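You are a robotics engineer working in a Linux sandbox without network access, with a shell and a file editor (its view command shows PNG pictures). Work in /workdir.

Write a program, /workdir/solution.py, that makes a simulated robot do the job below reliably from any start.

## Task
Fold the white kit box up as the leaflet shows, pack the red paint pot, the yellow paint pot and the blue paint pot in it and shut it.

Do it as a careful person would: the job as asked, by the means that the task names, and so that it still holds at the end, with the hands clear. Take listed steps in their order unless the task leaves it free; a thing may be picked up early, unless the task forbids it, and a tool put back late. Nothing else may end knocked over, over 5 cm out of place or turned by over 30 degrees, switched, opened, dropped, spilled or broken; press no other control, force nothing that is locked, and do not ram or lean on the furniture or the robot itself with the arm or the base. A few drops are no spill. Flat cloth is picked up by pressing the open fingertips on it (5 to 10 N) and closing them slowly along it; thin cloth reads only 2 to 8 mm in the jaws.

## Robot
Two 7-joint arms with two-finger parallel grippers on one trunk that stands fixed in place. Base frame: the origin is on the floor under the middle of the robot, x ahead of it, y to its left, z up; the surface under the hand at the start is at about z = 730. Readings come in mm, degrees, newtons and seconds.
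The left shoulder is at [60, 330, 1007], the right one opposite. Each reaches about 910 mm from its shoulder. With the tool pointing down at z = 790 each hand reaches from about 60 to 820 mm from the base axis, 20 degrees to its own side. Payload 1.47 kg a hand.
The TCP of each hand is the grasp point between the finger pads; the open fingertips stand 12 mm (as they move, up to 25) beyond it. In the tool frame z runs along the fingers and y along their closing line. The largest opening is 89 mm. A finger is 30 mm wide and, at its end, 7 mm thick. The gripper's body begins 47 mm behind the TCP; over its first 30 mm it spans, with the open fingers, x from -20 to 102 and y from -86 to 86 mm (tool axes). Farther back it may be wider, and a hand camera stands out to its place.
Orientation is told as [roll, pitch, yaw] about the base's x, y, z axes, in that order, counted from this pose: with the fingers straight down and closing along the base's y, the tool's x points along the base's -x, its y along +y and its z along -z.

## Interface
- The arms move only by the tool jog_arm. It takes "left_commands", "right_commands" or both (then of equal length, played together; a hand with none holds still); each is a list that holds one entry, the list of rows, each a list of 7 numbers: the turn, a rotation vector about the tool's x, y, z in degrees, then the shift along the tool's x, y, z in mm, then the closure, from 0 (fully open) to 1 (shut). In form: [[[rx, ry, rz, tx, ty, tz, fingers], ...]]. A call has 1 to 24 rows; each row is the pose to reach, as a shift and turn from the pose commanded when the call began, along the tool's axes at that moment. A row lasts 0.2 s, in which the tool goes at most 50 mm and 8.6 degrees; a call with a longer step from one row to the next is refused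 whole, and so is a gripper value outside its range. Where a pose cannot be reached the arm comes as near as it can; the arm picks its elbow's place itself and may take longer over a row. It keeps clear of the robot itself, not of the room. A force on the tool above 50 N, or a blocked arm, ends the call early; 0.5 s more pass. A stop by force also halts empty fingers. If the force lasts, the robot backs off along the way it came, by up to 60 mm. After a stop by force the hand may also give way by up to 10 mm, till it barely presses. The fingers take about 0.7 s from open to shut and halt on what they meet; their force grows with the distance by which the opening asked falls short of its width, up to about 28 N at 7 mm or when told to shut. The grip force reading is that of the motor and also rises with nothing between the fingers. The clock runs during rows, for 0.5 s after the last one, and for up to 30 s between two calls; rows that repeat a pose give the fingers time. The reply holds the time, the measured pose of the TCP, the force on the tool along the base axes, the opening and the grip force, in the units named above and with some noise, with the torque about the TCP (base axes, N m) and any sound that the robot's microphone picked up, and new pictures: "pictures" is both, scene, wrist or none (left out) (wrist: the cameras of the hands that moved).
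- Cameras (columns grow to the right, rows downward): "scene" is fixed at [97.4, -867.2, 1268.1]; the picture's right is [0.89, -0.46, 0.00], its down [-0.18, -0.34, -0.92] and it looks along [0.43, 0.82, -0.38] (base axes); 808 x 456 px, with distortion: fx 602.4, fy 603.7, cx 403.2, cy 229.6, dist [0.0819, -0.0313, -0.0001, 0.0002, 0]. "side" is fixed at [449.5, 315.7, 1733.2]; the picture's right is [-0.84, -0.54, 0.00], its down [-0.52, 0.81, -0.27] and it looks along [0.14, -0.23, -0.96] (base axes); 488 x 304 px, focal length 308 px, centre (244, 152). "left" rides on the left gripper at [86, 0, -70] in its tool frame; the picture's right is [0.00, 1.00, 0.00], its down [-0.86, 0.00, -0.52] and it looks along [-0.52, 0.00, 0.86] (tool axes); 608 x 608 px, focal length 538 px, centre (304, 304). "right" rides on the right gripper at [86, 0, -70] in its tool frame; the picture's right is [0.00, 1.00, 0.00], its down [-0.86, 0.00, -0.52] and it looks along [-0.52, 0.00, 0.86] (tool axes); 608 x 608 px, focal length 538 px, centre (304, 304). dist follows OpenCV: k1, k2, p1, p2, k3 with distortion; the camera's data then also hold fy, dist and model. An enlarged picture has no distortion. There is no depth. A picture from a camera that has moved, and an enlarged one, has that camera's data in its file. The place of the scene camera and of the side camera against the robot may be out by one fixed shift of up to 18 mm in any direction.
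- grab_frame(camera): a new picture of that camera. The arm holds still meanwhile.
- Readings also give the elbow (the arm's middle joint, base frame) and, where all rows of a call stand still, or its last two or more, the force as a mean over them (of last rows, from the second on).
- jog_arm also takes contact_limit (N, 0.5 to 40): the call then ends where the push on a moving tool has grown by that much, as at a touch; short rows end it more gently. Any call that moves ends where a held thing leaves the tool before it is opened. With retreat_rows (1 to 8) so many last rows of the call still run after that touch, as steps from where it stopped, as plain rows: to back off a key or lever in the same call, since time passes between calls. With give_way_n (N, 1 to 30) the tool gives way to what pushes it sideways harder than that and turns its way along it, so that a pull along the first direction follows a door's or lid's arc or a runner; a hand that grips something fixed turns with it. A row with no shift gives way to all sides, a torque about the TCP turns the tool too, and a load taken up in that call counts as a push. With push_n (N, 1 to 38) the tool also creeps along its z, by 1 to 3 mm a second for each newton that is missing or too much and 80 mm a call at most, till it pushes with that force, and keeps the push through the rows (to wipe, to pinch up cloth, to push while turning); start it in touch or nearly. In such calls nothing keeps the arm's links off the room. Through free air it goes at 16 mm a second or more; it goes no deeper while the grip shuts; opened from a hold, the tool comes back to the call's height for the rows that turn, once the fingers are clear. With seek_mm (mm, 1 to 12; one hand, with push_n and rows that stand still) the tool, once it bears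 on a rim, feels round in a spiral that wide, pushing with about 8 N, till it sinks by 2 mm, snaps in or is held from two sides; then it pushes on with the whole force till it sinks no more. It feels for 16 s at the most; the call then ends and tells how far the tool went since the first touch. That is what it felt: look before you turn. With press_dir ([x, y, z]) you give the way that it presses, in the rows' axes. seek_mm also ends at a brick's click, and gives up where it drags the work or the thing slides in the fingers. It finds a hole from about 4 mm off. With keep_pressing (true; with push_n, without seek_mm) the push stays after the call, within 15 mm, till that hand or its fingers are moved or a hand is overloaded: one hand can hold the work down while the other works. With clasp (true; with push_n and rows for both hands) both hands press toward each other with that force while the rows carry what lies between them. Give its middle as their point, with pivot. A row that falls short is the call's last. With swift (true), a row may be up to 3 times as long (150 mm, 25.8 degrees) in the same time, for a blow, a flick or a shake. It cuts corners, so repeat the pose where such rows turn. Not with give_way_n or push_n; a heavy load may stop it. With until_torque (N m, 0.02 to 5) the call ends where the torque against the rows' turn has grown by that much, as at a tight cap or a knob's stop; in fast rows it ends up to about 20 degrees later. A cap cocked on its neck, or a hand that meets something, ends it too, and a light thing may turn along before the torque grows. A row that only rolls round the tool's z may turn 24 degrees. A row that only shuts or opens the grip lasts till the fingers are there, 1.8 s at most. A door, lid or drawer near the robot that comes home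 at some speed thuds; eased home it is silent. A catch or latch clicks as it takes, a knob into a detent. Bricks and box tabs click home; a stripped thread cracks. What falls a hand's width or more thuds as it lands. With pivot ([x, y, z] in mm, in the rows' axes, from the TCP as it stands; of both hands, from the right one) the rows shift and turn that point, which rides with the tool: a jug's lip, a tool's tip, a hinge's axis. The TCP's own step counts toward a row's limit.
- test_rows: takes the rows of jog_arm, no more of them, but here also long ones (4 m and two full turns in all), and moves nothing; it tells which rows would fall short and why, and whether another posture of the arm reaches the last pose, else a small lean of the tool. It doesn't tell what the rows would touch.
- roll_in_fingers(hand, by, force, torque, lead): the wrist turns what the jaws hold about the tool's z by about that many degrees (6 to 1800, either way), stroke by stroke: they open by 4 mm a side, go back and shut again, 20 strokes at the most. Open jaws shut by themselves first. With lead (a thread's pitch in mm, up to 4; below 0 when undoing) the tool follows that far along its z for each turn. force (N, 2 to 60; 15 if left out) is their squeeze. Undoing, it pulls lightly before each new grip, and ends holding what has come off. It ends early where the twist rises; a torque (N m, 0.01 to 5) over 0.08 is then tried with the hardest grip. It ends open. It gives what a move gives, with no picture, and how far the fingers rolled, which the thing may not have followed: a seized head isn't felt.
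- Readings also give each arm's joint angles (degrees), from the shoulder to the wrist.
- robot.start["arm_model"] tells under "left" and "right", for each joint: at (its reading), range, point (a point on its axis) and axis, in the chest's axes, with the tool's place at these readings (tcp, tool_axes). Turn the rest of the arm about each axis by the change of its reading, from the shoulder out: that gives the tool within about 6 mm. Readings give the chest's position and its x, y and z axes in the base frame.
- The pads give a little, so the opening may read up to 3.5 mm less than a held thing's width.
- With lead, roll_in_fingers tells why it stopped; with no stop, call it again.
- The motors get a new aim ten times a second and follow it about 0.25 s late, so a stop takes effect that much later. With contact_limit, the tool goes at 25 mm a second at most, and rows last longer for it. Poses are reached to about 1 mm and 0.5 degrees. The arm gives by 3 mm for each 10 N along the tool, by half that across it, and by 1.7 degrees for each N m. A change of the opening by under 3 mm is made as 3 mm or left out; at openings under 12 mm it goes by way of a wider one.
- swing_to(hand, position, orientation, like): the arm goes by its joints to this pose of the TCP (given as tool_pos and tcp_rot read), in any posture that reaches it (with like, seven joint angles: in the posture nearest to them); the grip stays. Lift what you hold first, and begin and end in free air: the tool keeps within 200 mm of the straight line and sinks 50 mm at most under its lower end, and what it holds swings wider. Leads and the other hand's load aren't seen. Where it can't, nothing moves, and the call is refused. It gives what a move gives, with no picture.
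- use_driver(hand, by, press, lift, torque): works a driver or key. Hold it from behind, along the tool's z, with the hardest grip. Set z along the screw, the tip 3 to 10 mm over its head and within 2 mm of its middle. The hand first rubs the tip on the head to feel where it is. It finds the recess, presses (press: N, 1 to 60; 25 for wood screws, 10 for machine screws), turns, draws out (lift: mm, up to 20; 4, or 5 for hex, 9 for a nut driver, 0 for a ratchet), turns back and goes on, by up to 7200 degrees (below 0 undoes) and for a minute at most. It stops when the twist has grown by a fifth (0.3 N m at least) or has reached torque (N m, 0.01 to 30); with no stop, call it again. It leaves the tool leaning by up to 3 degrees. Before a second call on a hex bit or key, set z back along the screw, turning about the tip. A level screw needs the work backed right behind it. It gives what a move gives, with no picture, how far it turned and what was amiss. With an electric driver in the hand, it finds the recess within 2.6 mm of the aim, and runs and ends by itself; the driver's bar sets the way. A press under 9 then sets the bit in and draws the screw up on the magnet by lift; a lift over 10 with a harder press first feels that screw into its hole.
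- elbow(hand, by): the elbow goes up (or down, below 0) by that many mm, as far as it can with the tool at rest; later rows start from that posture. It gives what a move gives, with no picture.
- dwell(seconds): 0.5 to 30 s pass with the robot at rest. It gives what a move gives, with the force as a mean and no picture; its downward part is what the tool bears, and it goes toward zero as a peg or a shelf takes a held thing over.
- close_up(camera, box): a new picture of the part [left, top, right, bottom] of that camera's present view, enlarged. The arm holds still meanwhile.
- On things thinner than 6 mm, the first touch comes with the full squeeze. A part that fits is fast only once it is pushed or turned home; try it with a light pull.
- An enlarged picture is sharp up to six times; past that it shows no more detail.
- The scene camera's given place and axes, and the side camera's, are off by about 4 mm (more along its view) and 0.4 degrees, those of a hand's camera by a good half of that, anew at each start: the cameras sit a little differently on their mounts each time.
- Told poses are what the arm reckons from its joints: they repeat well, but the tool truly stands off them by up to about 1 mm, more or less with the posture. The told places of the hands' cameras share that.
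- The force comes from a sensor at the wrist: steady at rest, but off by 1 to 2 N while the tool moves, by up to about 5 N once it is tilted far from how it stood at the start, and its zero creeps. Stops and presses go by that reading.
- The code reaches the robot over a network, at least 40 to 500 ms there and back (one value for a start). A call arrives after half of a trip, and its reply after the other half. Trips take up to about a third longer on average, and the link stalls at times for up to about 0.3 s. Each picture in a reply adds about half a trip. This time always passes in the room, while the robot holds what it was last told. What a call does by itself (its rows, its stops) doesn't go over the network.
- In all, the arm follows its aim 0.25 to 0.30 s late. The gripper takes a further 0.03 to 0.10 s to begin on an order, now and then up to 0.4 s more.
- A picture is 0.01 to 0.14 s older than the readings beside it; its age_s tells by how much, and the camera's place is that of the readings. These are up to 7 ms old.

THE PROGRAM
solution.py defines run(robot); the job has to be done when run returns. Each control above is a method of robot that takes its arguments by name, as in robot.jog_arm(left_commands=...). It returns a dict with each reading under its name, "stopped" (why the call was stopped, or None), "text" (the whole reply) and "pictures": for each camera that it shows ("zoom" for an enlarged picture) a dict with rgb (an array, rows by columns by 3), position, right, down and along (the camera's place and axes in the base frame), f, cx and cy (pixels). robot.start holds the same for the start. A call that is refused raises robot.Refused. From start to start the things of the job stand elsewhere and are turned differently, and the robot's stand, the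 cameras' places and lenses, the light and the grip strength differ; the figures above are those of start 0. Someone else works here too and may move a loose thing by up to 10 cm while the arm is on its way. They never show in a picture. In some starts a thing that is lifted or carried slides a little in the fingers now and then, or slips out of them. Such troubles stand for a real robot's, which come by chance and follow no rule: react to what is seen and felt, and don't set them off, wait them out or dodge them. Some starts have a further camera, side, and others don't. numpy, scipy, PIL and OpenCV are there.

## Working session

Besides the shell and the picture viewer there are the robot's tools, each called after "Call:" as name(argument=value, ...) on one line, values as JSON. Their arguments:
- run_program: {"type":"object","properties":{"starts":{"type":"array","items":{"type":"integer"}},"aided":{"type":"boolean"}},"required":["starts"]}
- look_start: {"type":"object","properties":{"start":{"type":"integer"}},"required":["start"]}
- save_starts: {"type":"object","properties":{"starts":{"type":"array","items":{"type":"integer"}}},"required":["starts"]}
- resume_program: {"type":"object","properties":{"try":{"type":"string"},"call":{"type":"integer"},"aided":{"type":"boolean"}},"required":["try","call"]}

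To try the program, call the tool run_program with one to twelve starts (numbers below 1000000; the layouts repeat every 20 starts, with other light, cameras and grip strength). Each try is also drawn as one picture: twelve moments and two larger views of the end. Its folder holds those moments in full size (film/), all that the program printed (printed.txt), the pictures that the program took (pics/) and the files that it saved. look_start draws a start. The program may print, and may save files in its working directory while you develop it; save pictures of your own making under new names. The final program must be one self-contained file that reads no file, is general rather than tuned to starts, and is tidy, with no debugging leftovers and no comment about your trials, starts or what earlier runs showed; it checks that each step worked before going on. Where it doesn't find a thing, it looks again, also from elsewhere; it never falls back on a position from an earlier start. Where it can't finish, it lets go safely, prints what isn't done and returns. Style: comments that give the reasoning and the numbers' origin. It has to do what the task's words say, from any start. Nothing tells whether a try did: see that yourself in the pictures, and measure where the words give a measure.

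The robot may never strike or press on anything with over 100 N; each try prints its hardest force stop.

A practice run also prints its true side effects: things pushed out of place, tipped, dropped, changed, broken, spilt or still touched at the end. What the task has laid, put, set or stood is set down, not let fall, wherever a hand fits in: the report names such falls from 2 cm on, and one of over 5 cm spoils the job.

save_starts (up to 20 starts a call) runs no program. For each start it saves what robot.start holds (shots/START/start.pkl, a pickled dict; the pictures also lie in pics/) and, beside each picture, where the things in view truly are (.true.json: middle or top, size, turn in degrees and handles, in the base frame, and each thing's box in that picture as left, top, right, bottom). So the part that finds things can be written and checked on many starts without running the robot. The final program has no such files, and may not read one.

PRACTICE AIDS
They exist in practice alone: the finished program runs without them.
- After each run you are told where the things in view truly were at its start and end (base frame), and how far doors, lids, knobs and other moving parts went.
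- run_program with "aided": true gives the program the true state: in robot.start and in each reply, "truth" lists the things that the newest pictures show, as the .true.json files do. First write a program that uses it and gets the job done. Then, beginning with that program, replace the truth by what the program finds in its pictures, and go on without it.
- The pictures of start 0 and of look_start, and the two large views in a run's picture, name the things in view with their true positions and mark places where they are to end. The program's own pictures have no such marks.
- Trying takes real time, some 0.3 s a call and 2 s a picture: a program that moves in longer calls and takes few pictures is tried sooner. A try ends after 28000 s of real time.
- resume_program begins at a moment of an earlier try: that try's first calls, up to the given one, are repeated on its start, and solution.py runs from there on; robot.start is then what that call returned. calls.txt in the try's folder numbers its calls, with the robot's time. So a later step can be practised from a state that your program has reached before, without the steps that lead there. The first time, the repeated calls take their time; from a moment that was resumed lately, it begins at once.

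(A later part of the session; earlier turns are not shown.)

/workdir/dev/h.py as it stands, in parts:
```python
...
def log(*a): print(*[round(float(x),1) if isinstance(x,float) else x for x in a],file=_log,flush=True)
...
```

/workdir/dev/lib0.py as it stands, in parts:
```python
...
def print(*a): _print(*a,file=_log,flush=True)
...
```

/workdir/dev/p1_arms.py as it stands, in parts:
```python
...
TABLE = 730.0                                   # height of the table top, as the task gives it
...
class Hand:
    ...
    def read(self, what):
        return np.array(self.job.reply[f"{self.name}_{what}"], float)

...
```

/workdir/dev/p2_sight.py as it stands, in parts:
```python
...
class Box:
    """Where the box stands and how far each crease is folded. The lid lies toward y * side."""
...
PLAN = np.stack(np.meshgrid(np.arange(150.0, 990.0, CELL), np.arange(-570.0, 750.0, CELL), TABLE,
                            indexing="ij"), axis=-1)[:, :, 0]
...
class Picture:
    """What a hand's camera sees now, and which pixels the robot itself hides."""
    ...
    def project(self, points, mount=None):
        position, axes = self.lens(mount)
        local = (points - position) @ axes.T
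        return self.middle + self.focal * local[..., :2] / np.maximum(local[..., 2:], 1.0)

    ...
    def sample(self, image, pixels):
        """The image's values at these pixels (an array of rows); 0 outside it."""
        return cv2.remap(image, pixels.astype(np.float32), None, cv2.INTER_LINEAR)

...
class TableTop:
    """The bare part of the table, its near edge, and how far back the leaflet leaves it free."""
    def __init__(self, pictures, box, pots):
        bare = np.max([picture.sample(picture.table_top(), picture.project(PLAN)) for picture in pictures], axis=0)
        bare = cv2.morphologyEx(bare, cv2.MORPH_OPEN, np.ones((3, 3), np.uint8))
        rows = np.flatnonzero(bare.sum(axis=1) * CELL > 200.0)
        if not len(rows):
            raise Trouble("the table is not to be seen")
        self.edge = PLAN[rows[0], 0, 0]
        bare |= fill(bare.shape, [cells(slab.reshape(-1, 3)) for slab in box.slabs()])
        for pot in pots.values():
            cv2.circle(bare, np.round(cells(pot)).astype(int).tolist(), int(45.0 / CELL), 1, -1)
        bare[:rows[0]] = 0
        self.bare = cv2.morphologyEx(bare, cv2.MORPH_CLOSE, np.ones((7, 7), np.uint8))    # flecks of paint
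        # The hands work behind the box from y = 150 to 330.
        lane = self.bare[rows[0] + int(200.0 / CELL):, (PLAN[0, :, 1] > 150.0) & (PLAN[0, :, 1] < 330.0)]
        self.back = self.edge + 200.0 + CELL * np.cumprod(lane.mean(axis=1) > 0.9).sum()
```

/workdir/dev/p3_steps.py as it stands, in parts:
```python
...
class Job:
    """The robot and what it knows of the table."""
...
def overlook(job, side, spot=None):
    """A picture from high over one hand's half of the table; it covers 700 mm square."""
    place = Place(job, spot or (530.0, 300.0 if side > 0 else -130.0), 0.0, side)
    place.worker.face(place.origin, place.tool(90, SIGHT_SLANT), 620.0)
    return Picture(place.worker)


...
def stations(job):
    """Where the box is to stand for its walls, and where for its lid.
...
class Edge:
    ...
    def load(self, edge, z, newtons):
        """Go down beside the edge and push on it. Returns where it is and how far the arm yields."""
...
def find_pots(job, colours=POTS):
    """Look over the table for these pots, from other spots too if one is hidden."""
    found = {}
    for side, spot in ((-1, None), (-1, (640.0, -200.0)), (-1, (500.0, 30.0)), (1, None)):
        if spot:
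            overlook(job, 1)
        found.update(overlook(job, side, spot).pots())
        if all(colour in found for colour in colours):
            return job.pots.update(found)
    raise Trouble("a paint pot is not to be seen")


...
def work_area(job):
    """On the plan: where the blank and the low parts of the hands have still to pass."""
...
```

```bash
    def strip(at, half, v, to_v):
        return cells(at.points([(half, v), (half, to_v), (-half, to_v), (-half, v)]))

    outlines = []
    if box.angles["front wall"] < 80.0:
        outlines += [cells(slab.reshape(-1, 3)) for at in way_to(box, for_walls) for slab in at.slabs()]
        box = box.moved(for_walls, 0.0)
        outlines += [strip(box, 150, -160, 160), strip(box, 90, -300, 0)]       # the roll-over's knuckles
    for at in way_to(box, for_lid):
        outlines += [strip(at, 110, -110, 350), strip(at, 140, 140, 300)]
    outlines += [strip(at, 180, 240, 290), strip(at, 20, 300, 390)]             # the fingers round the lid
    return fill(PLAN.shape[:2], outlines)


def clear_way(job):
    """Set aside the pots that stand in the way of the folding."""
    for _ in range(7):
        overlook(job, 1)
        find_pots(job)
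        from_work = clearance(1 - work_area(job))
        in_way = [colour for colour, pot in job.pots.items()
                  if from_work[tuple(np.round(cells(pot)[::-1]).astype(int))] < POT_RADIUS + 10.0]
        if not in_way:
            return
        colour = in_way[0]
        hand = pot_hand(job, colour)
        # The nearest spot within easy reach that has room for the fingers all round.
        room = np.minimum(from_work, clearance(job.table.bare))
        for other in set(POTS) - {colour}:
            room = np.minimum(room, np.linalg.norm(PLAN - job.pots[other], axis=2) - POT_RADIUS - 10.0)
        reach = np.linalg.norm((PLAN - hand.shoulder)[..., :2], axis=2)
        cost = (np.linalg.norm(PLAN - job.pots[colour], axis=2) + 50.0 * np.maximum(55.0 - room, 0.0)
                + 5.0 * np.maximum(reach - 680.0, 0.0) + 5.0 * np.maximum(300.0 - reach, 0.0))
        spot = PLAN[np.unravel_index(cost.argmin(), cost.shape)]
        pick_pot(job, hand, colour)
        hand.shift((POT_HIGH + 10.0) * UP, 20)
        axes = pot_tool(hand, spot)
        hand.go([(pot_grip(spot, axes) + (POT_HIGH + 10.0) * UP, axes, hand.width)])
        set_down(hand, spot)
    raise Trouble("there is no room for the pots")


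def in_box(job, pot):
    """Whether a pot stands where the wings (5 mm in from the sides) and the flap will miss it."""
    u, v, _ = job.place(job.box.side).axes.T @ (pot - np.append(job.box.centre, TABLE))
    return abs(u) < 60.0 and -38.0 < v < 52.0


def pack(job, colour):
    """Set a pot into the box and see it stand there."""
    hand = pot_hand(job, colour)
    watch(job.place(-hand.side), from_afar=True)
    pick_pot(job, hand, colour)
    over = WALL_HIGH + 20.0                     # the front wall is 58 mm high, and a pot may slide
    hand.shift(over * UP, 20)

    def hover(_):
        spot = job.box.points([POT_SPOTS[colour]])[0] + CARD * UP
        axes = hand.lean_to_reach([spot, spot + 100.0 * UP], turn(UP, job.box.yaw) @ DOWN_POSE)
        return pot_grip(spot, axes) + over * UP, axes, hand.width

    approach(job, -hand.side, hover, from_afar=True)
    set_down(hand, job.box.points([POT_SPOTS[colour]])[0] + CARD * UP)
    seen = Picture(hand).pots()
    job.pots.update(seen)
    if colour not in seen or not in_box(job, seen[colour]):
        raise Trouble(f"the {colour} pot does not stand in the box")


# ----------------------------------------------------------------------------------------- the lid

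def on_lid(wall, lid, r, flap=0.0, s=0.0):
    """(v, z) of a point on the outside of the lid, r from its crease, or s on along its flap,
    and the outward normal there; wall, lid and flap are the three creases' angles."""
    point = np.array([WALL_V, CARD / 2])
    for length, t in ((WALL_HIGH, wall), (r, wall + lid), (s, wall + lid + flap)):
        point = point + length * np.array([cos(t), sin(t)])
    normal = np.array([sin(t), -cos(t)])
    return point + CARD / 2 * normal, normal


def upper_finger(place, point, normal, lean, width, bias=0.0):
    """The pose at which the upper finger of a hand that leans along v touches that point."""
    up = np.array([-np.sign(lean) * cos(lean), abs(sin(lean))])
    pad = point if up @ normal > 0 else point - HALF_THICK * up
    return place.point(0, *(pad - up * width / 2)) + bias, place.tool(180, lean, -2), width


def raise_lid(job):
    """Break the lid's two creases, so that it stays off the table and a hand can get under it.

    One hand tips the box by its front wall, the other slips under the lid and carries it over."""
    place = pinch_front(job)
    hand, holder = place.worker, place.holder
    wedge, level = place.tool(180, 37, -2), (holder.aim(), holder.axes, 0.0)
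    hand.travel(place.point(0, 365, 100), wedge, 0.0)
    hand.go([(place.point(0, 365, 10), wedge, 0.0)])
    pivot, tip = place.point(0, -WALL_V - CARD / 2), turn(place.u, 9.0 * place.side)
    holder.go([(pivot + tip @ (level[0] - pivot), tip @ level[1], 0.0)], 2, settle=1)
    hand.go([(place.point(0, 305, 10), wedge, 0.0), (place.point(0, 285, 35), wedge, 0.0)], 20)
    holder.go([level], 2, settle=1)

    def under(wall, lid):
        return upper_finger(place, *on_lid(wall, lid, 143.0), 37, 0.0)

    hand.go([under(wall, 0) for wall in range(20, 91, 10)] + [under(90, lid) for lid in (10, 20, 30, 36)], 20, settle=1)
    hand.go([under(90, 20)] + [under(wall, 0) for wall in (90, 75, 60, 45, 30)] + [(place.point(0, 310, 110), wedge, 0.0)])
    hand.go([(place.point(0, 370, 130), wedge, 0.0)])
    unpinch(holder)
    job.box = job.box.bent({"back wall": 37.0, "lid": 12.0})
    watch(place, from_afar=True)
    look(job, hand, ["back wall", "lid"])
    if job.box.angles["back wall"] + job.box.angles["lid"] < 30.0:
        raise Trouble("the lid has not come up")


def shut_lid(job):
    """One hand brings the lid over; the other backs the front wall and tucks the flap in."""
    side = job.box.side
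    if job.box.angles["back wall"] + job.box.angles["lid"] < 30.0:
        raise_lid(job)

    def before_wall(at, v, z):
        return upper_finger(at, np.array([v, z]), np.array([-1.0, 0.0]), -52, 40.0)

    place = approach(job, side, lambda at: before_wall(at, -125, 130), from_afar=True)
    hand, tucker = place.worker, place.holder
    backing = before_wall(place, -88.5, 46)
    tucker.go([before_wall(place, -120, 46), backing], 25)

    # Open by 62 mm, the upper finger carries the lid while the lower one backs the back wall.
    def astride(wall, lid, r, lean=31.0, newtons=0.0):
        return upper_finger(place, *on_lid(wall, lid, r), lean, 62.0, -newtons * hand.give() @ UP)

    def bearing(lid, newtons):
        run = on_lid(90, lid, 57.0)[0] - [88.3, 47.0]       # from the lower finger on the back wall
        return astride(90, lid, 57.0, np.degrees(np.arctan2(run[1], -run[0])), newtons)

    def tuck(lid, flap, s, newtons):
        point, normal = on_lid(90, lid, LID_LONG, flap, s)
        return upper_finger(place, point, normal, -52, 40.0, -newtons * tucker.give() @ place.axes @ [0, *normal])

    first = astride(25, 10, 130)
    hand.travel(first[0] + 70.0 * place.v + 30.0 * UP, first[1], 62.0)
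    hand.go([first] + [astride(wall, 15, 130) for wall in (35, 50, 60, 70, 80, 90)]
            + [astride(90, lid, r) for lid, r in ((25, 125), (35, 115), (45, 95), (53, 75), (60, 60), (66, 57))], 15, settle=1)
    # Bent to 110 degrees, the flap's edge clears the double wall; its push then draws the lid down.
    tucker.go([before_wall(place, -125, 50), before_wall(place, -130, 110), tuck(66, 45, 32, 0)], 20, settle=1)
    for part in (((66, 58, 32, 0), (66, 70, 32, 2)), ((66, 80, 31, 3.5), (67, 90, 30, 5)),
                 ((68, 100, 29, 5.5), (69, 110, 28, 6)), ((73, 110, 28, 6), (76, 110, 28, 6), (77.5, 109, 27.5, 6))):
        tucker.go([tuck(*point) for point in part], 6, settle=1)
    hand.go([bearing(72, 3.0), bearing(79, 3.0)], 5, settle=1)
    tucker.shift(-20.0 * place.v, 5, settle=1)
    tucker.go([before_wall(place, -110, 46), backing], 12)
    hand.go([bearing(83, 4.0), bearing(87, 5.0), bearing(91, 6.0), bearing(92, 10.0)], 3, settle=1)
    job.call("dwell", seconds=12.0)             # the lid's crease relaxes while it is held
    hand.shift(10.0 * UP + 3.0 * place.v, 3)
    hand.shift(60.0 * UP, 20)
    tucker.shift(-40.0 * place.v + 30.0 * UP)
    watch(job.place(-side), from_afar=True)
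    watch(place, from_afar=True)
    job.box = job.box.bent({"back wall": 89.0, "lid": 92.0, "flap": 88.0})
    look(job, tucker, ["lid"])
    look(job, hand, ["lid"])
    if job.box.angles["back wall"] + job.box.angles["lid"] < 175.0:
        raise Trouble("the lid does not stay down")


# ----------------------------------------------------------------------------------------- the job

def raise_arms(job):
    """Start both arms from one posture, elbow up and the last joint mid-range."""
    for side in (1, -1):
        place = Place(job, (500.0, 330.0 if side > 0 else -200.0), 0.0, side)
        rotation = Rotation.from_matrix(place.tool(90, SIGHT_SLANT) @ DOWN_POSE).as_euler("xyz", degrees=True)
        job.call("swing_to", hand=place.worker.name, position=place.point(0, 0, 450).tolist(),
                 orientation=rotation.tolist(), like=[0.0, 0.0, 0.0, 90.0, 0.0, 80.0, -90.0])
        place.worker.sync()


def survey(job):
    """Find the blank, the pots and the table's bounds, and learn how the cameras sit."""
    pictures = [overlook(job, 1), overlook(job, -1)]
    job.box = find_blank(pictures)
    calibrate(job, pictures)
    find_pots(job)
    job.table = TableTop(pictures, job.box, job.pots)


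def calibrate(job, pictures):
    """A camera's error turns with the hand and the blank does not: two yaws tell them apart."""
    pictures = list(pictures)
    for side in (1, -1):
        place = job.place(side)
        watch(place)
        pictures.append(Picture(place.worker))
        place.worker.face(place.point(0, 92), place.tool(180, 12, -SIGHT_SLANT), 400.0)
        pictures.append(Picture(place.worker))
        overlook(job, side)
    job.box = fit_mounts(pictures, job.box)


def let_go(job):
    """Take all load off, set a held pot back where it was, and lift the hands clear."""
    for hand in job.hands.values():
        try:
            hand.unpress()
            if holds_pot(hand):
                hand.travel(hand.aim() + 30.0 * UP, hand.axes, hand.width)
                set_down(hand, min(job.pots.values(), key=lambda pot: np.linalg.norm(pot - hand.aim())))
            if hand.aim()[2] < TABLE + 85.0:
                if hand.read("width") > hand.width + 1.0:
                    hand.grip(30.0)
                hand.shift(-70.0 * hand.axes[:, 2], 10)
        except Trouble as trouble:
            print(f"While letting go, {trouble}.")


def pinch_side(job):
    return pinch(job, -1, (-98, 0, 20), (270,), 0.5)


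STEPS = [
    ("bring the arms up", raise_arms),
    ("find the things", survey),
    ("clear the way", clear_way),
    ("fold up the near side", lambda job: fold_flap(job, "near side")),
    ("draw the blank near", lambda job: slide(job, pinch_side, stations(job)[0])),
    ("fold up the far side", lambda job: fold_flap(job, "far side")),
    ("fold in the back ears", lambda job: fold_ears(job, "back")),
    ("fold in the front ears", lambda job: fold_ears(job, "front")),
    ("clear the way", clear_way),
    ("fold and lock the front wall", fold_front),
    ("bring the lid within reach", lambda job: slide(job, pinch_front, stations(job)[1])),
    ("fold up the lid's flap", lambda job: fold_flap(job, "flap")),
    ("fold up the far wing", lambda job: fold_flap(job, "far wing")),
    ("fold up the near wing", lambda job: fold_flap(job, "near wing")),
    *((f"pack the {colour} pot", lambda job, colour=colour: pack(job, colour)) for colour in POTS),
    ("shut the lid", shut_lid),
]


def run(robot):
    job = Job(robot)
    for number, (what, step) in enumerate(STEPS):
        for _ in range(3):
            try:
                step(job)
                break
            except Trouble as trouble:
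                print(f"Could not {what}: {trouble}.")
                let_go(job)
        else:
            print("Not done: " + ", ".join(what for what, _ in STEPS[number:]) + ".")
            return
    print("The box is folded, packed and shut.")
E
cat > dev/h.py <<'E'


# ======================= test harness (not part of the program) =======================
import sys as _sys, pickle as _pk, os as _os, time as _time
np.set_printoptions(suppress=True,precision=1,linewidth=200)
_log=open('log.txt','w'); _views=open('views.pkl','wb'); _S=dict(calls=0,truth={},job=None,fresh=set())
def log(*a): print(*[round(float(x),1) if isinstance(x,float) else x for x in a],file=_log,flush=True)
def _who():
    f=_sys._getframe(2); out=[]
    while f and len(out)<2:
        n=f.f_code.co_name
        if n not in('shift','grip','travel','_go','<lambda>','run','face'): out.append(n)
        f=f.f_back
    return '<'.join(out)
class _Robot:
    def __init__(s,r): s._r=r; s.start=dict(r.start); s.Refused=r.Refused
    def __getattr__(s,k):
        def f(**a):
            r=getattr(s._r,k)(**a); _S['calls']+=1; _S['last']=r
            if r.get('truth'): _S['truth'].update({t['name']:t for t in r['truth']}); _S['fresh']={t['name'] for t in r['truth']}
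            if k not in('grab_frame','close_up'):
                for l in r['text'].split('\n'):
                    h=l.split(':')[0]
                    if not (h in ('time','chest position','chest axes') or h.startswith(('left_','right_')) or 'joints allow' in h or 'as much as was asked' in l or 'of its own' in l): log('  NOTE',l[:260])
            return r
        return f
_SPH=np.array([(0,0,10,16),(0,0,-20,20),(0,25,-42,26),(0,-25,-42,26),(0,15,-72,38),(0,-15,-72,38),(-10,0,-105,48),(0,0,-150,48),(0,0,-200,50),(0,0,-247,55),(95,0,-80,30),(70,0,-110,16),(48,0,-130,16)],float)
_go0=Hand.go
def _go(s,way,step=30.0,settle=0,touch=None):
    o=[h for h in s.job.hands.values() if h is not s][0]; op,oa=o.measured(); Q=op+_SPH[:,:3]@oa.T
    best=min((np.linalg.norm((p+_SPH[:,:3]@a.T)[:,None]-Q[None],axis=2)-_SPH[:,3][:,None]-_SPH[:,3][None]).min() for p,a,w in s.spread(way,step))
    try: return _go0(s,way,step,settle,touch)
    finally:
        b=s.job.box; t=s.tip()-TABLE*UP
        if b is not None: P=s.job.place(b.side); t=P.axes.T@(s.tip()-P.origin)
        log(f" {_S['calls']} {s.name[0]} {_who()}",t,'F',s.force(),'w',float(s.read('width')),'q',s.read('joint angles').round().astype(int)[[3,5,6]],f'CLOSE {best:.0f}' if best<20 else '')
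Hand.go=_go
_SHORT={'near side':'NS','far side':'FS','near back ear':'NBE','far back ear':'FBE','near front ear':'NFE','far front ear':'FFE','front wall':'FW','wall top':'WT','inner wall':'IW','back wall':'BW','lid':'LID','near wing':'NW','far wing':'FWG','flap':'LF'}
def _show(b): return f"({b.centre[0]:.1f},{b.centre[1]:.1f},{b.yaw:.1f}) "+' '.join(f'{v}={b.angles[k]:.0f}' for k,v in _SHORT.items() if abs(b.angles[k])>0.6)
def _true_box(before=None):
    T=_S['truth']
    if 'white kit box' not in T: return None
    b=T['white kit box']; yaw=b['yaw']; side=1 if abs(yaw)<90 else -1; yaw=(yaw+90)%180-90
    A=dict(before.angles) if before else dict.fromkeys(PANELS,0.0)
    for k in _SHORT:
        n=k.replace('near','left' if side>0 else 'right').replace('far','right' if side>0 else 'left').replace('wing','lid wing').replace('flap','lid flap')
        if 'white kit box '+n in _S['fresh']: A[k]=float(T['white kit box '+n]['now'])
    P=[T['white kit box '+k].get('pivot') for k in('front wall','back wall','lid') if 'white kit box '+k in _S['fresh'] and (k!='lid' or abs(A['back wall'])<1)]
    if len(P)>1:
        d=(np.array(P[-1])-P[0])*side; y2=np.degrees(np.arctan2(-d[0],d[1]))
        if np.hypot(*d[:2])>150: yaw=float(np.clip(y2,yaw-0.5,yaw+0.5))
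    return Box(b['centre'][:2],yaw,side,A)
_pic0=Picture.__init__
def _pic(s,hand):
    _pic0(s,hand); job=hand.job; d=dict(_S['last']['pictures'][hand.name]); d['rgb']=cv2.imencode('.png',np.asarray(d['rgb']))[1]
    t=_true_box(job.box); b=job.box; f=_sys._getframe(1)
    pack_=lambda b:None if b is None else (b.centre,b.yaw,b.side,b.angles)
    _pk.dump(dict(call=_S['calls'],hand=hand.name,who=_who(),data=d,reply={k:v for k,v in job.reply.items() if k not in('pictures','truth')},width={n:h.width for n,h in job.hands.items()},true=pack_(t),prior=pack_(b),bent=list(f.f_locals.get('bent',())),mount=hand.mount.copy(),pots={c:_S['truth'][c+' paint pot']['centre'] for c in POTS if c+' paint pot' in _S['fresh']},step=_S.get('step')),_views); _views.flush()
Picture.__init__=_pic
_look0=look
def look(job,hand,bent=()):
    t0=_time.process_time()
    try: return _look0(job,hand,bent)
    finally:
        t=_true_box(job.box); log('LOOK',_S['calls'],_show(job.box),f'{_time.process_time()-t0:.1f}s')
        if t and not USE_TRUTH: log('TRUE',_S['calls'],_show(t))
def _wrap(n,what,step):
    def f(job):
        _S['step']=what; log('STEP',n,what,'call',_S['calls'],'t',job.reply['time'])
        try: return step(job)
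        except Trouble as e: log('TROUBLE',e); raise
    return f
exec(open('/workdir/dev/opts.py').read())
if USE_TRUTH:
    fit_box=lambda pictures,box,bent=(): _true_box(box)
    find_blank=lambda pictures:_true_box()
    fit_mounts=lambda pictures,box:_true_box()
STEPS=[(w,_wrap(n,w,s)) for n,(w,s) in enumerate(STEPS)]
_run0=run
def run(robot):
    r=_Robot(robot)
    base=_pk.load(open('/workdir/shots/0/start.pkl','rb'))
    for k in('arm_model','chest position'): r.start.setdefault(k,base[k])
    job=Job(r); first=0
    if RESUME:
        old,first=RESUME; st=_pk.load(open(f'/workdir/runs/{old}/state{first}.pkl','rb'))
        job.box=Box(*st['box']); job.pots=st['pots']; job.table=TableTop.__new__(TableTop); job.table.__dict__.update(st['table']); _S['calls']=st['calls']
        for n,h in job.hands.items(): h.__dict__.update(st['hands'][n])
        job.reply=st['reply']
    for n,(what,step) in list(enumerate(STEPS))[first:LAST+1]:
        if job.table: _pk.dump(dict(box=(job.box.centre,job.box.yaw,job.box.side,job.box.angles),pots=job.pots,table=job.table.__dict__,calls=_S['calls'],reply={k:v for k,v in job.reply.items() if k not in('pictures','truth')},hands={k:{a:v for a,v in h.__dict__.items() if a!='job'} for k,h in job.hands.items()}),open(f'state{n}.pkl','wb'))
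        for k in range(TRIES):
            try: step(job); break
            except Trouble as e:
                print(f'Could not {what}: {e}.')
                if TRIES>1: let_go(job)
        else:
            log('FAILED',what); return
        if n==1: log('TABLE',job.table.edge,job.table.back,stations(job),job.pots,[h.mount for h in job.hands.values()])
    log('DONE t',job.reply['time'])
E
cat > dev/build.sh <<'E'
#!/bin/bash
# build.sh [final]
cd /workdir
if [ "$1" = final ]; then cat dev/p1_arms.py dev/p2_sight.py dev/p2b_fit.py dev/p3_steps.py > solution.py; else cat dev/p1_arms.py dev/p2_sight.py dev/p2b_fit.py dev/p3_steps.py dev/h.py > solution.py; fi
python3 -m pyflakes solution.py 2>/dev/null | head; python3 -c "import ast;ast.parse(open('solution.py').read())"
E
chmod +x dev/build.sh; touch dev/p2b_fit.py
cat > dev/opts.py <<'E'
USE_TRUTH=True; RESUME=None; LAST=99; TRIES=1
E
dev/build.sh
```

```text
/dev/vda        252G  2.0G   80G   3% /
runs/021_start2/log.txt:   pinch 2.9 [-0.1  0.   0. ]
runs/021_start6/log.txt:   pinch 2.9 [-0.2  0.2  0.2]
[] {538}
survey left [ 530.  338. 1246.] [-0. 31. 90.] [  26.   22.  -69.   58.   55.  125. -106.]
survey right [ 530. -168. 1246.] [  0.  31. -90.] [ 17.   6. -15.  70.  34. 101. -81.]
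look left [ 658.  411. 1022.] [-0. 35. 85.] [   5.   50.  -57.   53.   68.  115. -126.]
turned left [ 623.  413. 1021.] [ 12.  31. 175.] [ 63.  39. -98. 112.  74.  70. -64.]
survey left [ 530.  338. 1246.] [ 0. 31. 90.] [  10.   15.  -38.   59.   42.  119. -101.]
survey right [ 530. -168. 1246.] [  0.  31. -90.] [ 62.  14. -73.  69.  46. 107. -88.]
look left [ 502.  221. 1022.] [ 0. 35. 87.] [  26.   -4.  -27.  117.   34.   73. -107.]
turned left [ 468.  222. 1020.] [ 12.  31. 177.] [  9. -32.   3. 150.  17.  30.  -6.]
[{'name': 'white kit box', 'centre': [495.0, 72.0, 731.0], 'size': [193.0, 173.0, 3.0], 'yaw': -3.0, 'tilt': 0, 'foot_top_z': [730.0, 733.0]}, {'name': 'red paint pot', 'centre': [639.0, -172.0, 744.0], 'size': [46.0, 46.0, 29.0], 'yaw': -26.0, 'tilt': 0, 'foot_top_z': [730.0, 759.0]}, {'name': 'yellow paint pot', 'centre': [330.0, -146.0, 744.0], 'size': [46.0, 46.0, 29.0], 'yaw': 1.0, 'tilt': 0, 'foot_top_z': [730.0, 759.0]}]
```

```bash
cd /workdir && cat > dev/off.py <<'E'
import pickle,numpy as np,cv2,types
np.set_printoptions(suppress=True,precision=1,linewidth=200)
exec(''.join(open(f'/workdir/dev/{p}.py').read() for p in ('p1_arms','p2_sight','p2b_fit','p3_steps')))
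BASE=pickle.load(open('/workdir/shots/0/start.pkl','rb'))
def views(run):
    f=open(f'/workdir/runs/{run}/views.pkl','rb'); out=[]
    while True:
        try: v=pickle.load(f)
        except EOFError: return out
        out+=v if isinstance(v,list) else [v]
def picture(v,job=None):
    d=dict(v.get('data') or v['pic'])
    if d['rgb'].ndim<3: d['rgb']=cv2.imdecode(d['rgb'],1)
    robot=types.SimpleNamespace(start={**v['reply'],'arm_model':BASE['arm_model'],'chest position':BASE['chest position']},grab_frame=lambda camera:{'pictures':{camera:d}})
    if job is None: job=Job(robot)
    job.robot,job.reply=robot,robot.start
    return Picture(job.hands[v['hand']])
def save(tiles,cols,name='/workdir/dev/v.png'):
    tiles=list(tiles)+[np.zeros_like(tiles[0])]*(-len(tiles)%cols)
    cv2.imwrite(name,np.vstack([np.hstack(tiles[i:i+cols]) for i in range(0,len(tiles),cols)])[...,::-1])
E
cat > dev/t1.py <<'E'
from off import *
tiles=[]
for n in (3,6,8,13,16):
    V=views(f'035_start{n}'); P=[picture(v) for v in V[:2]]
    T={t['name']:t for v in V for t in v['truth']}; b=T['white kit box']
    box=Box(b['centre'][:2],(b['yaw']+90)%180-90,1 if abs(b['yaw'])<90 else -1)
    pots=P[1].pots(); t=TableTop(P,box,pots)
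    job=P[0].hand.job; job.box,job.table=box,t
    print(n,t.edge,t.back,stations(job),{c:(p-T[c+' paint pot']['centre'])[:2] for c,p in pots.items()},P[0].pots().keys())
    im=np.maximum(*[p.sample(p.rgb*p.seen[...,None],p.project(PLAN)) for p in P]).astype(np.uint8)
    for m,c in ((t.bare,(255,255,0)),(work_area(job),(255,0,0))): cv2.drawContours(im,cv2.findContours(m,cv2.RETR_LIST,1)[0],-1,c,1)
    tiles.append(im[::-1,::-1])
save(tiles,3)
E
cd dev && python3 t1.py
```

```text
3 405.0 788.0 ((np.float64(520.0), 190.0), (np.float64(520.0), 30.0)) {'red': array([0.5, 1.3]), 'yellow': array([-1.4,  2.2]), 'blue': array([0.2, 1.9])} dict_keys([])
6 456.0 851.0 ((np.float64(571.0), 190.0), (np.float64(571.0), 30.0)) {'red': array([ 0.8, -3. ]), 'yellow': array([-2.1, -1.5]), 'blue': array([-1.3, -2.1])} dict_keys(['yellow'])
8 255.0 647.0 ((430.0, 190.0), (430.0, 30.0)) {'red': array([ 1.1, -1.3]), 'yellow': array([-0.2, -1.6]), 'blue': array([ 0.7, -0.9])} dict_keys([])
13 303.0 644.0 ((430.0, 190.0), (430.0, 30.0)) {'red': array([-2.4, -0.4]), 'yellow': array([-1.9, -1. ]), 'blue': array([-2.4, -0.4])} dict_keys([])
16 357.0 707.0 ((np.float64(472.0), 190.0), (np.float64(472.0), 190.0)) {'red': array([1.8, 1.5]), 'yellow': array([0.8, 0.8]), 'blue': array([-0.1,  1.2])} dict_keys([])
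```

View /workdir/dev/v.png

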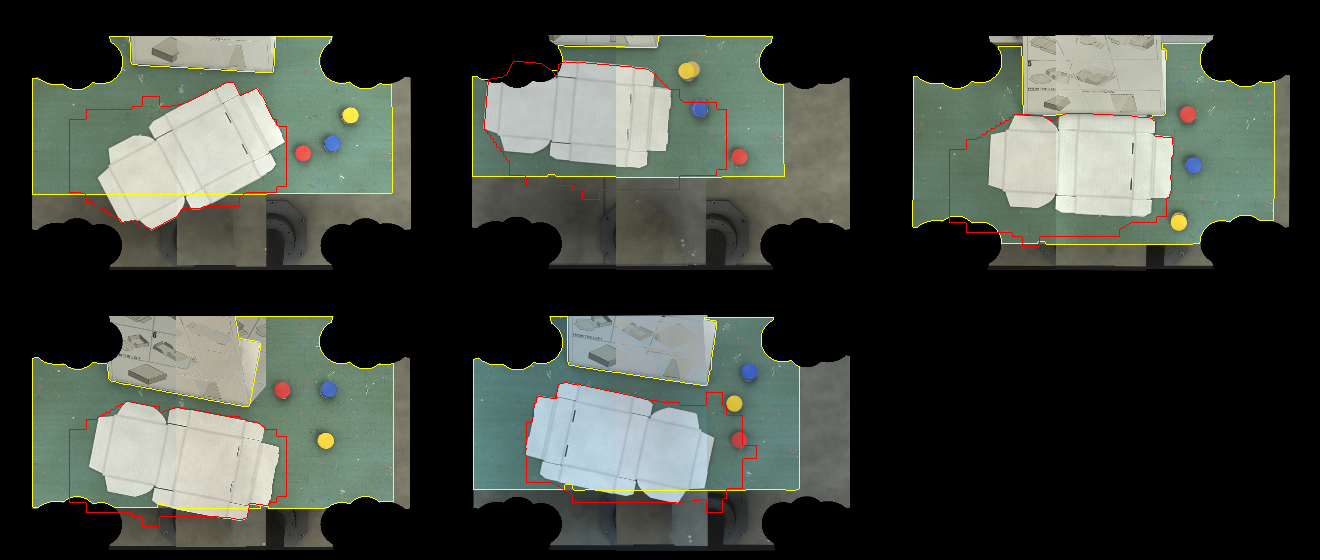

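```bash
cd /workdir && sed -i 's/(530.0, 300.0 if side > 0 else -130.0)/(530.0, 300.0 if side > 0 else -180.0)/; s/(-1, (640.0, -200.0))/(-1, (640.0, -260.0))/' dev/p3_steps.py && sed -i 's/self.edge = PLAN\[rows\[0\], 0, 0\]/self.edge = PLAN[rows[0], 0, 0] - CELL/; s/self.back = self.edge + 200.0 + CELL/self.back = PLAN[rows[0], 0, 0] + 200.0 + CELL/' dev/p2_sight.py && dev/build.sh; cat > dev/sum.sh <<'E'
#!/bin/bash
# sum.sh run-number [tail lines on failure]: one block per start
for d in /workdir/runs/$1_start*; do echo "== $(basename $d)"; grep -E "TROUBLE|FAILED|DONE|NOTE|CLOSE|TABLE" $d/log.txt | cut -c1-${3:-150} | tail -${4:-12}; if ! grep -q DONE $d/log.txt; then tail -${2:-8} $d/log.txt | cut -c1-150; else grep -E "LOOK|TRUE" $d/log.txt | tail -2; fi; done; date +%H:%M
E
chmod +x dev/sum.sh
```

```text
(no output)
```

Call:
run_program(starts=[6,8,16,13], aided=true)

```text
start 6: the program ran to its end; ended at 465 s after 230 calls; force stops 0; side effects: kit box is still touched; picture: runs/036_start6/film.png
truly, at the start (base frame, mm): white kit box middle [645.0, 262.0, 731.0], turned -5.0 degrees; red paint pot middle [518.0, -146.0, 744.0], turned -106.0 degrees; white kit box inside top [645.0, 264.0, 733.0], turned -5.0 degrees; yellow paint pot middle [766.0, 5.0, 744.0], turned 95.0 degrees; blue paint pot middle [657.0, -31.0, 744.0], turned 48.0 degrees; white kit box left side middle [522.0, 273.0, 731.0], turned to 0.0 degrees (shut 90.0, open 0.0); white kit box left front ear middle [513.0, 161.0, 731.0], turned to -0.0 degrees (shut 90.0, open 0.0); white kit box inner wall middle [630.0, 90.0, 731.0], turned to -0.0 degrees (shut 90.0, open 0.0); white kit box left back ear middle [533.0, 385.0, 731.0], turned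 to 0.0 degrees (shut 90.0, open 0.0); white kit box wall top middle [632.0, 120.0, 731.0], turned to -0.0 degrees (shut 90.0, open 0.0); white kit box front wall middle [635.0, 149.0, 731.0], turned to -0.0 degrees (shut 90.0, open 0.0); white kit box left lid wing middle [553.0, 496.0, 731.0], turned to 0.0 degrees (shut 90.0, open 0.0)
truly, at the end (base frame, mm): white kit box middle [614.0, 134.0, 731.0], turned -27.0 degrees; red paint pot middle [528.0, -132.0, 744.0], turned -106.0 degrees; white kit box inside top [615.0, 135.0, 733.0], turned -27.0 degrees; yellow paint pot middle [766.0, 5.0, 744.0], turned 95.0 degrees; blue paint pot middle [706.0, -133.0, 744.0], turned 42.0 degrees; white kit box back wall middle [665.0, 235.0, 731.0], turned to 0.2 degrees (shut 90.0, open 0.0); white kit box left back ear middle [589.0, 238.0, 760.0], turned to 92.1 degrees (shut 90.0, open 0.0); white kit box inner wall middle [538.0, -18.0, 744.0], turned to 20.9 degrees (shut 90.0, open 0.0); white kit box right back ear middle [717.0, 180.0, 762.0], turned to 81.2 degrees (shut 90.0, open 0.0); white kit box wall top middle [550.0, 6.0, 732.0], turned to 3.8 degrees (shut 90.0, open 0.0); white kit box left side middle [526.0, 178.0, 758.0], turned to 85.7 degrees (shut 90.0, open 0.0); white kit box right side middle [703.0, 89.0, 758.0], turned to 82.4 degrees (shut 90.0, open 0.0); white kit box front wall middle [563.0, 32.0, 732.0], turned to 0.7 degrees (shut 90.0, open 0.0); white kit box left front ear middle [516.0, 93.0, 760.0], turned to 95.0 degrees (shut 90.0, open 0.0); white kit box right front ear middle [641.0, 29.0, 762.0], turned to 92.4 degrees (shut 90.0, open 0.0); white kit box lid middle [714.0, 331.0, 732.0], turned to -0.1 degrees (shut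 90.0, open 0.0)
truly, parts that move: white kit box left side turns from 90 (shut) to 0 (open) degrees: 0 at the start, 0 to 144.3 on the way, 85.7 at the end; white kit box left front ear turns from 90 (shut) to 0 (open) degrees: -0 at the start, -22.6 to 167.4 on the way, 95 at the end; white kit box inner wall turns from 90 (shut) to 0 (open) degrees: -0 at the start, -0 to 47.3 on the way, 20.9 at the end; white kit box left back ear turns from 90 (shut) to 0 (open) degrees: 0 at the start, -22.5 to 172 on the way, 92.1 at the end; white kit box wall top turns from 90 (shut) to 0 (open) degrees: -0 at the start, -0 to 13.7 on the way, 3.8 at the end; white kit box front wall turns from 90 (shut) to 0 (open) degrees: -0 at the start, -0.1 to 1.5 on the way, 0.7 at the end; white kit box left lid wing turns from 90 (shut) to 0 (open) degrees: 0 at the start, 0 to 0.3 on the way, 0.2 at the end; white kit box back wall turns from 90 (shut) to 0 (open) degrees: -0 at the start, -3.6 to 0.2 on the way, 0.2 at the end
Could not fold and lock the front wall: the fingers have not got under the front flap.

start 8: the program ran to its end; ended at 273 s after 130 calls; force stops 1, the hardest at 50 N; side effects: kit box is still touched; kit box left front ear is still touched; picture: runs/036_start8/film.png
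truly, at the start (base frame, mm): white kit box middle [495.0, 72.0, 731.0], turned -3.0 degrees; red paint pot middle [639.0, -172.0, 744.0], turned -26.0 degrees; white kit box inside top [495.0, 74.0, 733.0], turned -3.0 degrees; yellow paint pot middle [330.0, -146.0, 744.0], turned 1.0 degrees; blue paint pot middle [493.0, -189.0, 744.0], turned 90.0 degrees; white kit box left back ear middle [377.0, 190.0, 731.0], turned to 0.0 degrees (shut 90.0, open 0.0); white kit box back wall middle [500.0, 186.0, 731.0], turned to -0.0 degrees (shut 90.0, open 0.0); white kit box left side middle [372.0, 78.0, 731.0], turned to 0.0 degrees (shut 90.0, open 0.0); white kit box left lid wing middle [392.0, 302.0, 731.0], turned to 0.0 degrees (shut 90.0, open 0.0); white kit box lid middle [504.0, 293.0, 731.0], turned to 0.0 degrees (shut 90.0, open 0.0); white kit box right back ear middle [623.0, 179.0, 731.0], turned to 0.0 degrees (shut 90.0, open 0.0); white kit box right side middle [618.0, 67.0, 731.0], turned to -0.0 degrees (shut 90.0, open 0.0); white kit box left front ear middle [367.0, -35.0, 731.0], turned to -0.0 degrees (shut 90.0, open 0.0); white kit box front wall middle [490.0, -41.0, 731.0], turned to -0.0 degrees (shut 90.0, open 0.0); white kit box right lid wing middle [617.0, 292.0, 731.0], turned to 0.0 degrees (shut 90.0, open 0.0); kit box leaflet middle [741.0, 105.0, 863.0], turned -91.0 degrees
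truly, at the end (base frame, mm): white kit box middle [461.0, 151.0, 731.0], turned -11.0 degrees; red paint pot middle [639.0, -172.0, 744.0], turned -26.0 degrees; white kit box inside top [461.0, 153.0, 733.0], turned -11.0 degrees; yellow paint pot middle [330.0, -146.0, 744.0], turned 1.0 degrees; blue paint pot middle [493.0, -189.0, 744.0], turned 90.0 degrees; white kit box left front ear middle [328.0, 62.0, 752.0], turned to -6.9 degrees (shut 90.0, open 0.0); white kit box back wall middle [482.0, 262.0, 732.0], turned to 0.0 degrees (shut 90.0, open 0.0); white kit box right back ear middle [553.0, 222.0, 766.0], turned to 82.5 degrees (shut 90.0, open 0.0); white kit box left back ear middle [392.0, 247.0, 769.0], turned to 92.6 degrees (shut 90.0, open 0.0); white kit box right side middle [564.0, 131.0, 757.0], turned to 71.4 degrees (shut 90.0, open 0.0); white kit box left side middle [352.0, 172.0, 754.0], turned to 58.6 degrees (shut 90.0, open 0.0); white kit box front wall middle [439.0, 40.0, 732.0], turned to 0.5 degrees (shut 90.0, open 0.0); white kit box wall top middle [434.0, 10.0, 732.0], turned to 0.1 degrees (shut 90.0, open 0.0); white kit box lid middle [502.0, 368.0, 732.0], turned to -0.0 degrees (shut 90.0, open 0.0); white kit box inner wall middle [428.0, -19.0, 732.0], turned to -0.0 degrees (shut 90.0, open 0.0); white kit box left lid wing middle [392.0, 393.0, 732.0], turned to 0.3 degrees (shut 90.0, open 0.0)
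truly, parts that move: white kit box left back ear turns from 90 (shut) to 0 (open) degrees: 0 at the start, -22.8 to 170.6 on the way, 92.6 at the end; white kit box back wall turns from 90 (shut) to 0 (open) degrees: -0 at the start, -4.4 to 0.1 on the way, 0 at the end; white kit box left side turns from 90 (shut) to 0 (open) degrees: 0 at the start, 0 to 144.5 on the way, 58.6 at the end; white kit box left lid wing turns from 90 (shut) to 0 (open) degrees: 0 at the start, 0 to 0.3 on the way, 0.3 at the end; white kit box lid turns from 90 (shut) to 0 (open) degrees: 0 at the start, -0.1 to 3.4 on the way, -0 at the end; white kit box right back ear turns from 90 (shut) to 0 (open) degrees: 0 at the start, -11 to 153.1 on the way, 82.5 at the end; white kit box right side turns from 90 (shut) to 0 (open) degrees: -0 at the start, -0 to 140 on the way, 71.4 at the end; white kit box left front ear turns from 90 (shut) to 0 (open) degrees: -0 at the start, -22.9 to -0 on the way, -6.9 at the end
Could not fold in the front ears: the right arm stopped: stopped in row 2 (right hand): the force on the tool passed its limit at 50 N (the readings are from after the stop); the commanded pose is now the measured one.

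start 16: the program ran to its end; ended at 337 s after 164 calls; force stops 0; side effects: kit box is still touched; picture: runs/036_start16/film.png
truly, at the start (base frame, mm): white kit box middle [511.0, 281.0, 731.0], turned 168.0 degrees; red paint pot middle [507.0, -151.0, 744.0], turned 13.0 degrees; white kit box inside top [510.0, 279.0, 733.0], turned 168.0 degrees; yellow paint pot middle [613.0, -135.0, 744.0], turned -135.0 degrees; blue paint pot middle [705.0, -179.0, 744.0], turned -50.0 degrees; white kit box right back ear middle [367.0, 196.0, 731.0], turned to 0.0 degrees (shut 90.0, open 0.0); white kit box right side middle [390.0, 306.0, 731.0], turned to 0.0 degrees (shut 90.0, open 0.0); white kit box lid flap middle [444.0, -37.0, 731.0], turned to 0.0 degrees (shut 90.0, open 0.0); white kit box back wall middle [487.0, 170.0, 731.0], turned to -0.0 degrees (shut 90.0, open 0.0); white kit box right lid wing middle [354.0, 84.0, 731.0], turned to 0.0 degrees (shut 90.0, open 0.0); white kit box right front ear middle [414.0, 416.0, 731.0], turned to -0.0 degrees (shut 90.0, open 0.0); white kit box lid middle [465.0, 64.0, 731.0], turned to -0.0 degrees (shut 90.0, open 0.0); white kit box front wall middle [534.0, 391.0, 731.0], turned to -0.0 degrees (shut 90.0, open 0.0); white kit box wall top middle [540.0, 421.0, 731.0], turned to -0.0 degrees (shut 90.0, open 0.0); white kit box left back ear middle [608.0, 145.0, 731.0], turned to 0.0 degrees (shut 90.0, open 0.0); white kit box left side middle [631.0, 255.0, 731.0], turned to 0.0 degrees (shut 90.0, open 0.0)
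truly, at the end (base frame, mm): white kit box middle [500.0, 283.0, 731.0], turned -150.0 degrees; red paint pot middle [546.0, -216.0, 744.0], turned 6.0 degrees; white kit box inside top [501.0, 281.0, 733.0], turned -150.0 degrees; yellow paint pot middle [636.0, -234.0, 744.0], turned -145.0 degrees; blue paint pot middle [705.0, -179.0, 744.0], turned -50.0 degrees; white kit box right side middle [408.0, 230.0, 756.0], turned to 68.6 degrees (shut 90.0, open 0.0); white kit box right back ear middle [473.0, 172.0, 767.0], turned to 91.2 degrees (shut 90.0, open 0.0); white kit box back wall middle [557.0, 184.0, 731.0], turned to 0.1 degrees (shut 90.0, open 0.0); white kit box front wall middle [444.0, 381.0, 732.0], turned to 0.6 degrees (shut 90.0, open 0.0); white kit box right front ear middle [349.0, 325.0, 755.0], turned to -8.7 degrees (shut 90.0, open 0.0); white kit box left side middle [587.0, 332.0, 758.0], turned to 83.0 degrees (shut 90.0, open 0.0); white kit box wall top middle [429.0, 407.0, 732.0], turned to 0.3 degrees (shut 90.0, open 0.0); white kit box left back ear middle [640.0, 233.0, 758.0], turned to 5.7 degrees (shut 90.0, open 0.0); white kit box inner wall middle [415.0, 433.0, 733.0], turned to 0.0 degrees (shut 90.0, open 0.0); white kit box left front ear middle [532.0, 430.0, 758.0], turned to -0.8 degrees (shut 90.0, open 0.0); white kit box lid middle [610.0, 91.0, 732.0], turned to -0.1 degrees (shut 90.0, open 0.0)
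truly, parts that move: white kit box right back ear turns from 90 (shut) to 0 (open) degrees: 0 at the start, -22.1 to 167.9 on the way, 91.2 at the end; white kit box right side turns from 90 (shut) to 0 (open) degrees: 0 at the start, 0 to 144.2 on the way, 68.6 at the end; white kit box lid flap turns from 90 (shut) to 0 (open) degrees: 0 at the start, 0 to 0 on the way, 0 at the end; white kit box back wall turns from 90 (shut) to 0 (open) degrees: -0 at the start, -3.5 to 0.3 on the way, 0.1 at the end; white kit box right lid wing turns from 90 (shut) to 0 (open) degrees: 0 at the start, 0 to 0.3 on the way, 0.3 at the end; white kit box right front ear turns from 90 (shut) to 0 (open) degrees: -0 at the start, -22.1 to -0 on the way, -8.7 at the end; white kit box lid turns from 90 (shut) to 0 (open) degrees: -0 at the start, -0.3 to 2.7 on the way, -0.1 at the end; white kit box front wall turns from 90 (shut) to 0 (open) degrees: -0 at the start, -0 to 1.2 on the way, 0.6 at the end
Could not fold in the back ears: a back ear does not stay in.

start 13: the program ran to its end; ended at 264 s after 129 calls; force stops 0; side effects: kit box is still touched; picture: runs/036_start13/film.png
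truly, at the start (base frame, mm): white kit box middle [438.0, 122.0, 731.0], turned -11.0 degrees; red paint pot middle [655.0, -100.0, 744.0], turned -19.0 degrees; white kit box inside top [438.0, 124.0, 733.0], turned -11.0 degrees; yellow paint pot middle [509.0, -224.0, 744.0], turned 86.0 degrees; blue paint pot middle [657.0, -233.0, 744.0], turned 76.0 degrees; white kit box back wall middle [459.0, 233.0, 731.0], turned to -0.0 degrees (shut 90.0, open 0.0); white kit box left side middle [317.0, 145.0, 731.0], turned to -0.0 degrees (shut 90.0, open 0.0); white kit box right side middle [559.0, 99.0, 731.0], turned to 0.0 degrees (shut 90.0, open 0.0); white kit box front wall middle [416.0, 11.0, 731.0], turned to -0.0 degrees (shut 90.0, open 0.0); white kit box left back ear middle [338.0, 256.0, 731.0], turned to 0.0 degrees (shut 90.0, open 0.0); white kit box right back ear middle [580.0, 209.0, 731.0], turned to 0.0 degrees (shut 90.0, open 0.0); white kit box wall top middle [410.0, -19.0, 731.0], turned to -0.0 degrees (shut 90.0, open 0.0); white kit box left front ear middle [296.0, 35.0, 731.0], turned to -0.0 degrees (shut 90.0, open 0.0); white kit box right front ear middle [537.0, -12.0, 731.0], turned to -0.0 degrees (shut 90.0, open 0.0); white kit box lid middle [480.0, 339.0, 731.0], turned to 0.0 degrees (shut 90.0, open 0.0); white kit box inner wall middle [405.0, -47.0, 731.0], turned to -0.0 degrees (shut 90.0, open 0.0)
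truly, at the end (base frame, mm): white kit box middle [467.0, 70.0, 731.0], turned -32.0 degrees; red paint pot middle [655.0, -100.0, 744.0], turned -19.0 degrees; white kit box inside top [467.0, 72.0, 733.0], turned -32.0 degrees; yellow paint pot middle [509.0, -224.0, 744.0], turned 86.0 degrees; blue paint pot middle [657.0, -233.0, 744.0], turned 76.0 degrees; white kit box left side middle [383.0, 123.0, 758.0], turned to 85.1 degrees (shut 90.0, open 0.0); white kit box left back ear middle [449.0, 213.0, 759.0], turned to 16.5 degrees (shut 90.0, open 0.0); white kit box back wall middle [527.0, 166.0, 731.0], turned to 0.1 degrees (shut 90.0, open 0.0); white kit box left front ear middle [320.0, 30.0, 758.0], turned to -8.4 degrees (shut 90.0, open 0.0); white kit box front wall middle [406.0, -26.0, 732.0], turned to 0.8 degrees (shut 90.0, open 0.0); white kit box right side middle [551.0, 17.0, 758.0], turned to 83.1 degrees (shut 90.0, open 0.0); white kit box right back ear middle [611.0, 112.0, 758.0], turned to -0.5 degrees (shut 90.0, open 0.0); white kit box wall top middle [390.0, -51.0, 732.0], turned to 0.3 degrees (shut 90.0, open 0.0); white kit box lid middle [584.0, 258.0, 732.0], turned to -0.1 degrees (shut 90.0, open 0.0); white kit box left lid wing middle [491.0, 321.0, 732.0], turned to 0.2 degrees (shut 90.0, open 0.0); white kit box inner wall middle [375.0, -76.0, 733.0], turned to -0.0 degrees (shut 90.0, open 0.0)
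truly, parts that move: white kit box back wall turns from 90 (shut) to 0 (open) degrees: -0 at the start, -3.9 to 0.1 on the way, 0.1 at the end; white kit box left side turns from 90 (shut) to 0 (open) degrees: -0 at the start, -0 to 143.9 on the way, 85.1 at the end; white kit box right side turns from 90 (shut) to 0 (open) degrees: 0 at the start, 0 to 141.4 on the way, 83.1 at the end; white kit box front wall turns from 90 (shut) to 0 (open) degrees: -0 at the start, -0 to 1.5 on the way, 0.8 at the end; white kit box left back ear turns from 90 (shut) to 0 (open) degrees: 0 at the start, -21.4 to 33.1 on the way, 16.5 at the end; white kit box right back ear turns from 90 (shut) to 0 (open) degrees: 0 at the start, -13.9 to 0.1 on the way, -0.5 at the end; white kit box wall top turns from 90 (shut) to 0 (open) degrees: -0 at the start, -0 to 0.4 on the way, 0.3 at the end; white kit box left front ear turns from 90 (shut) to 0 (open) degrees: -0 at the start, -21.4 to -0 on the way, -8.4 at the end
Could not fold in the back ears: a back ear does not stay in.
```

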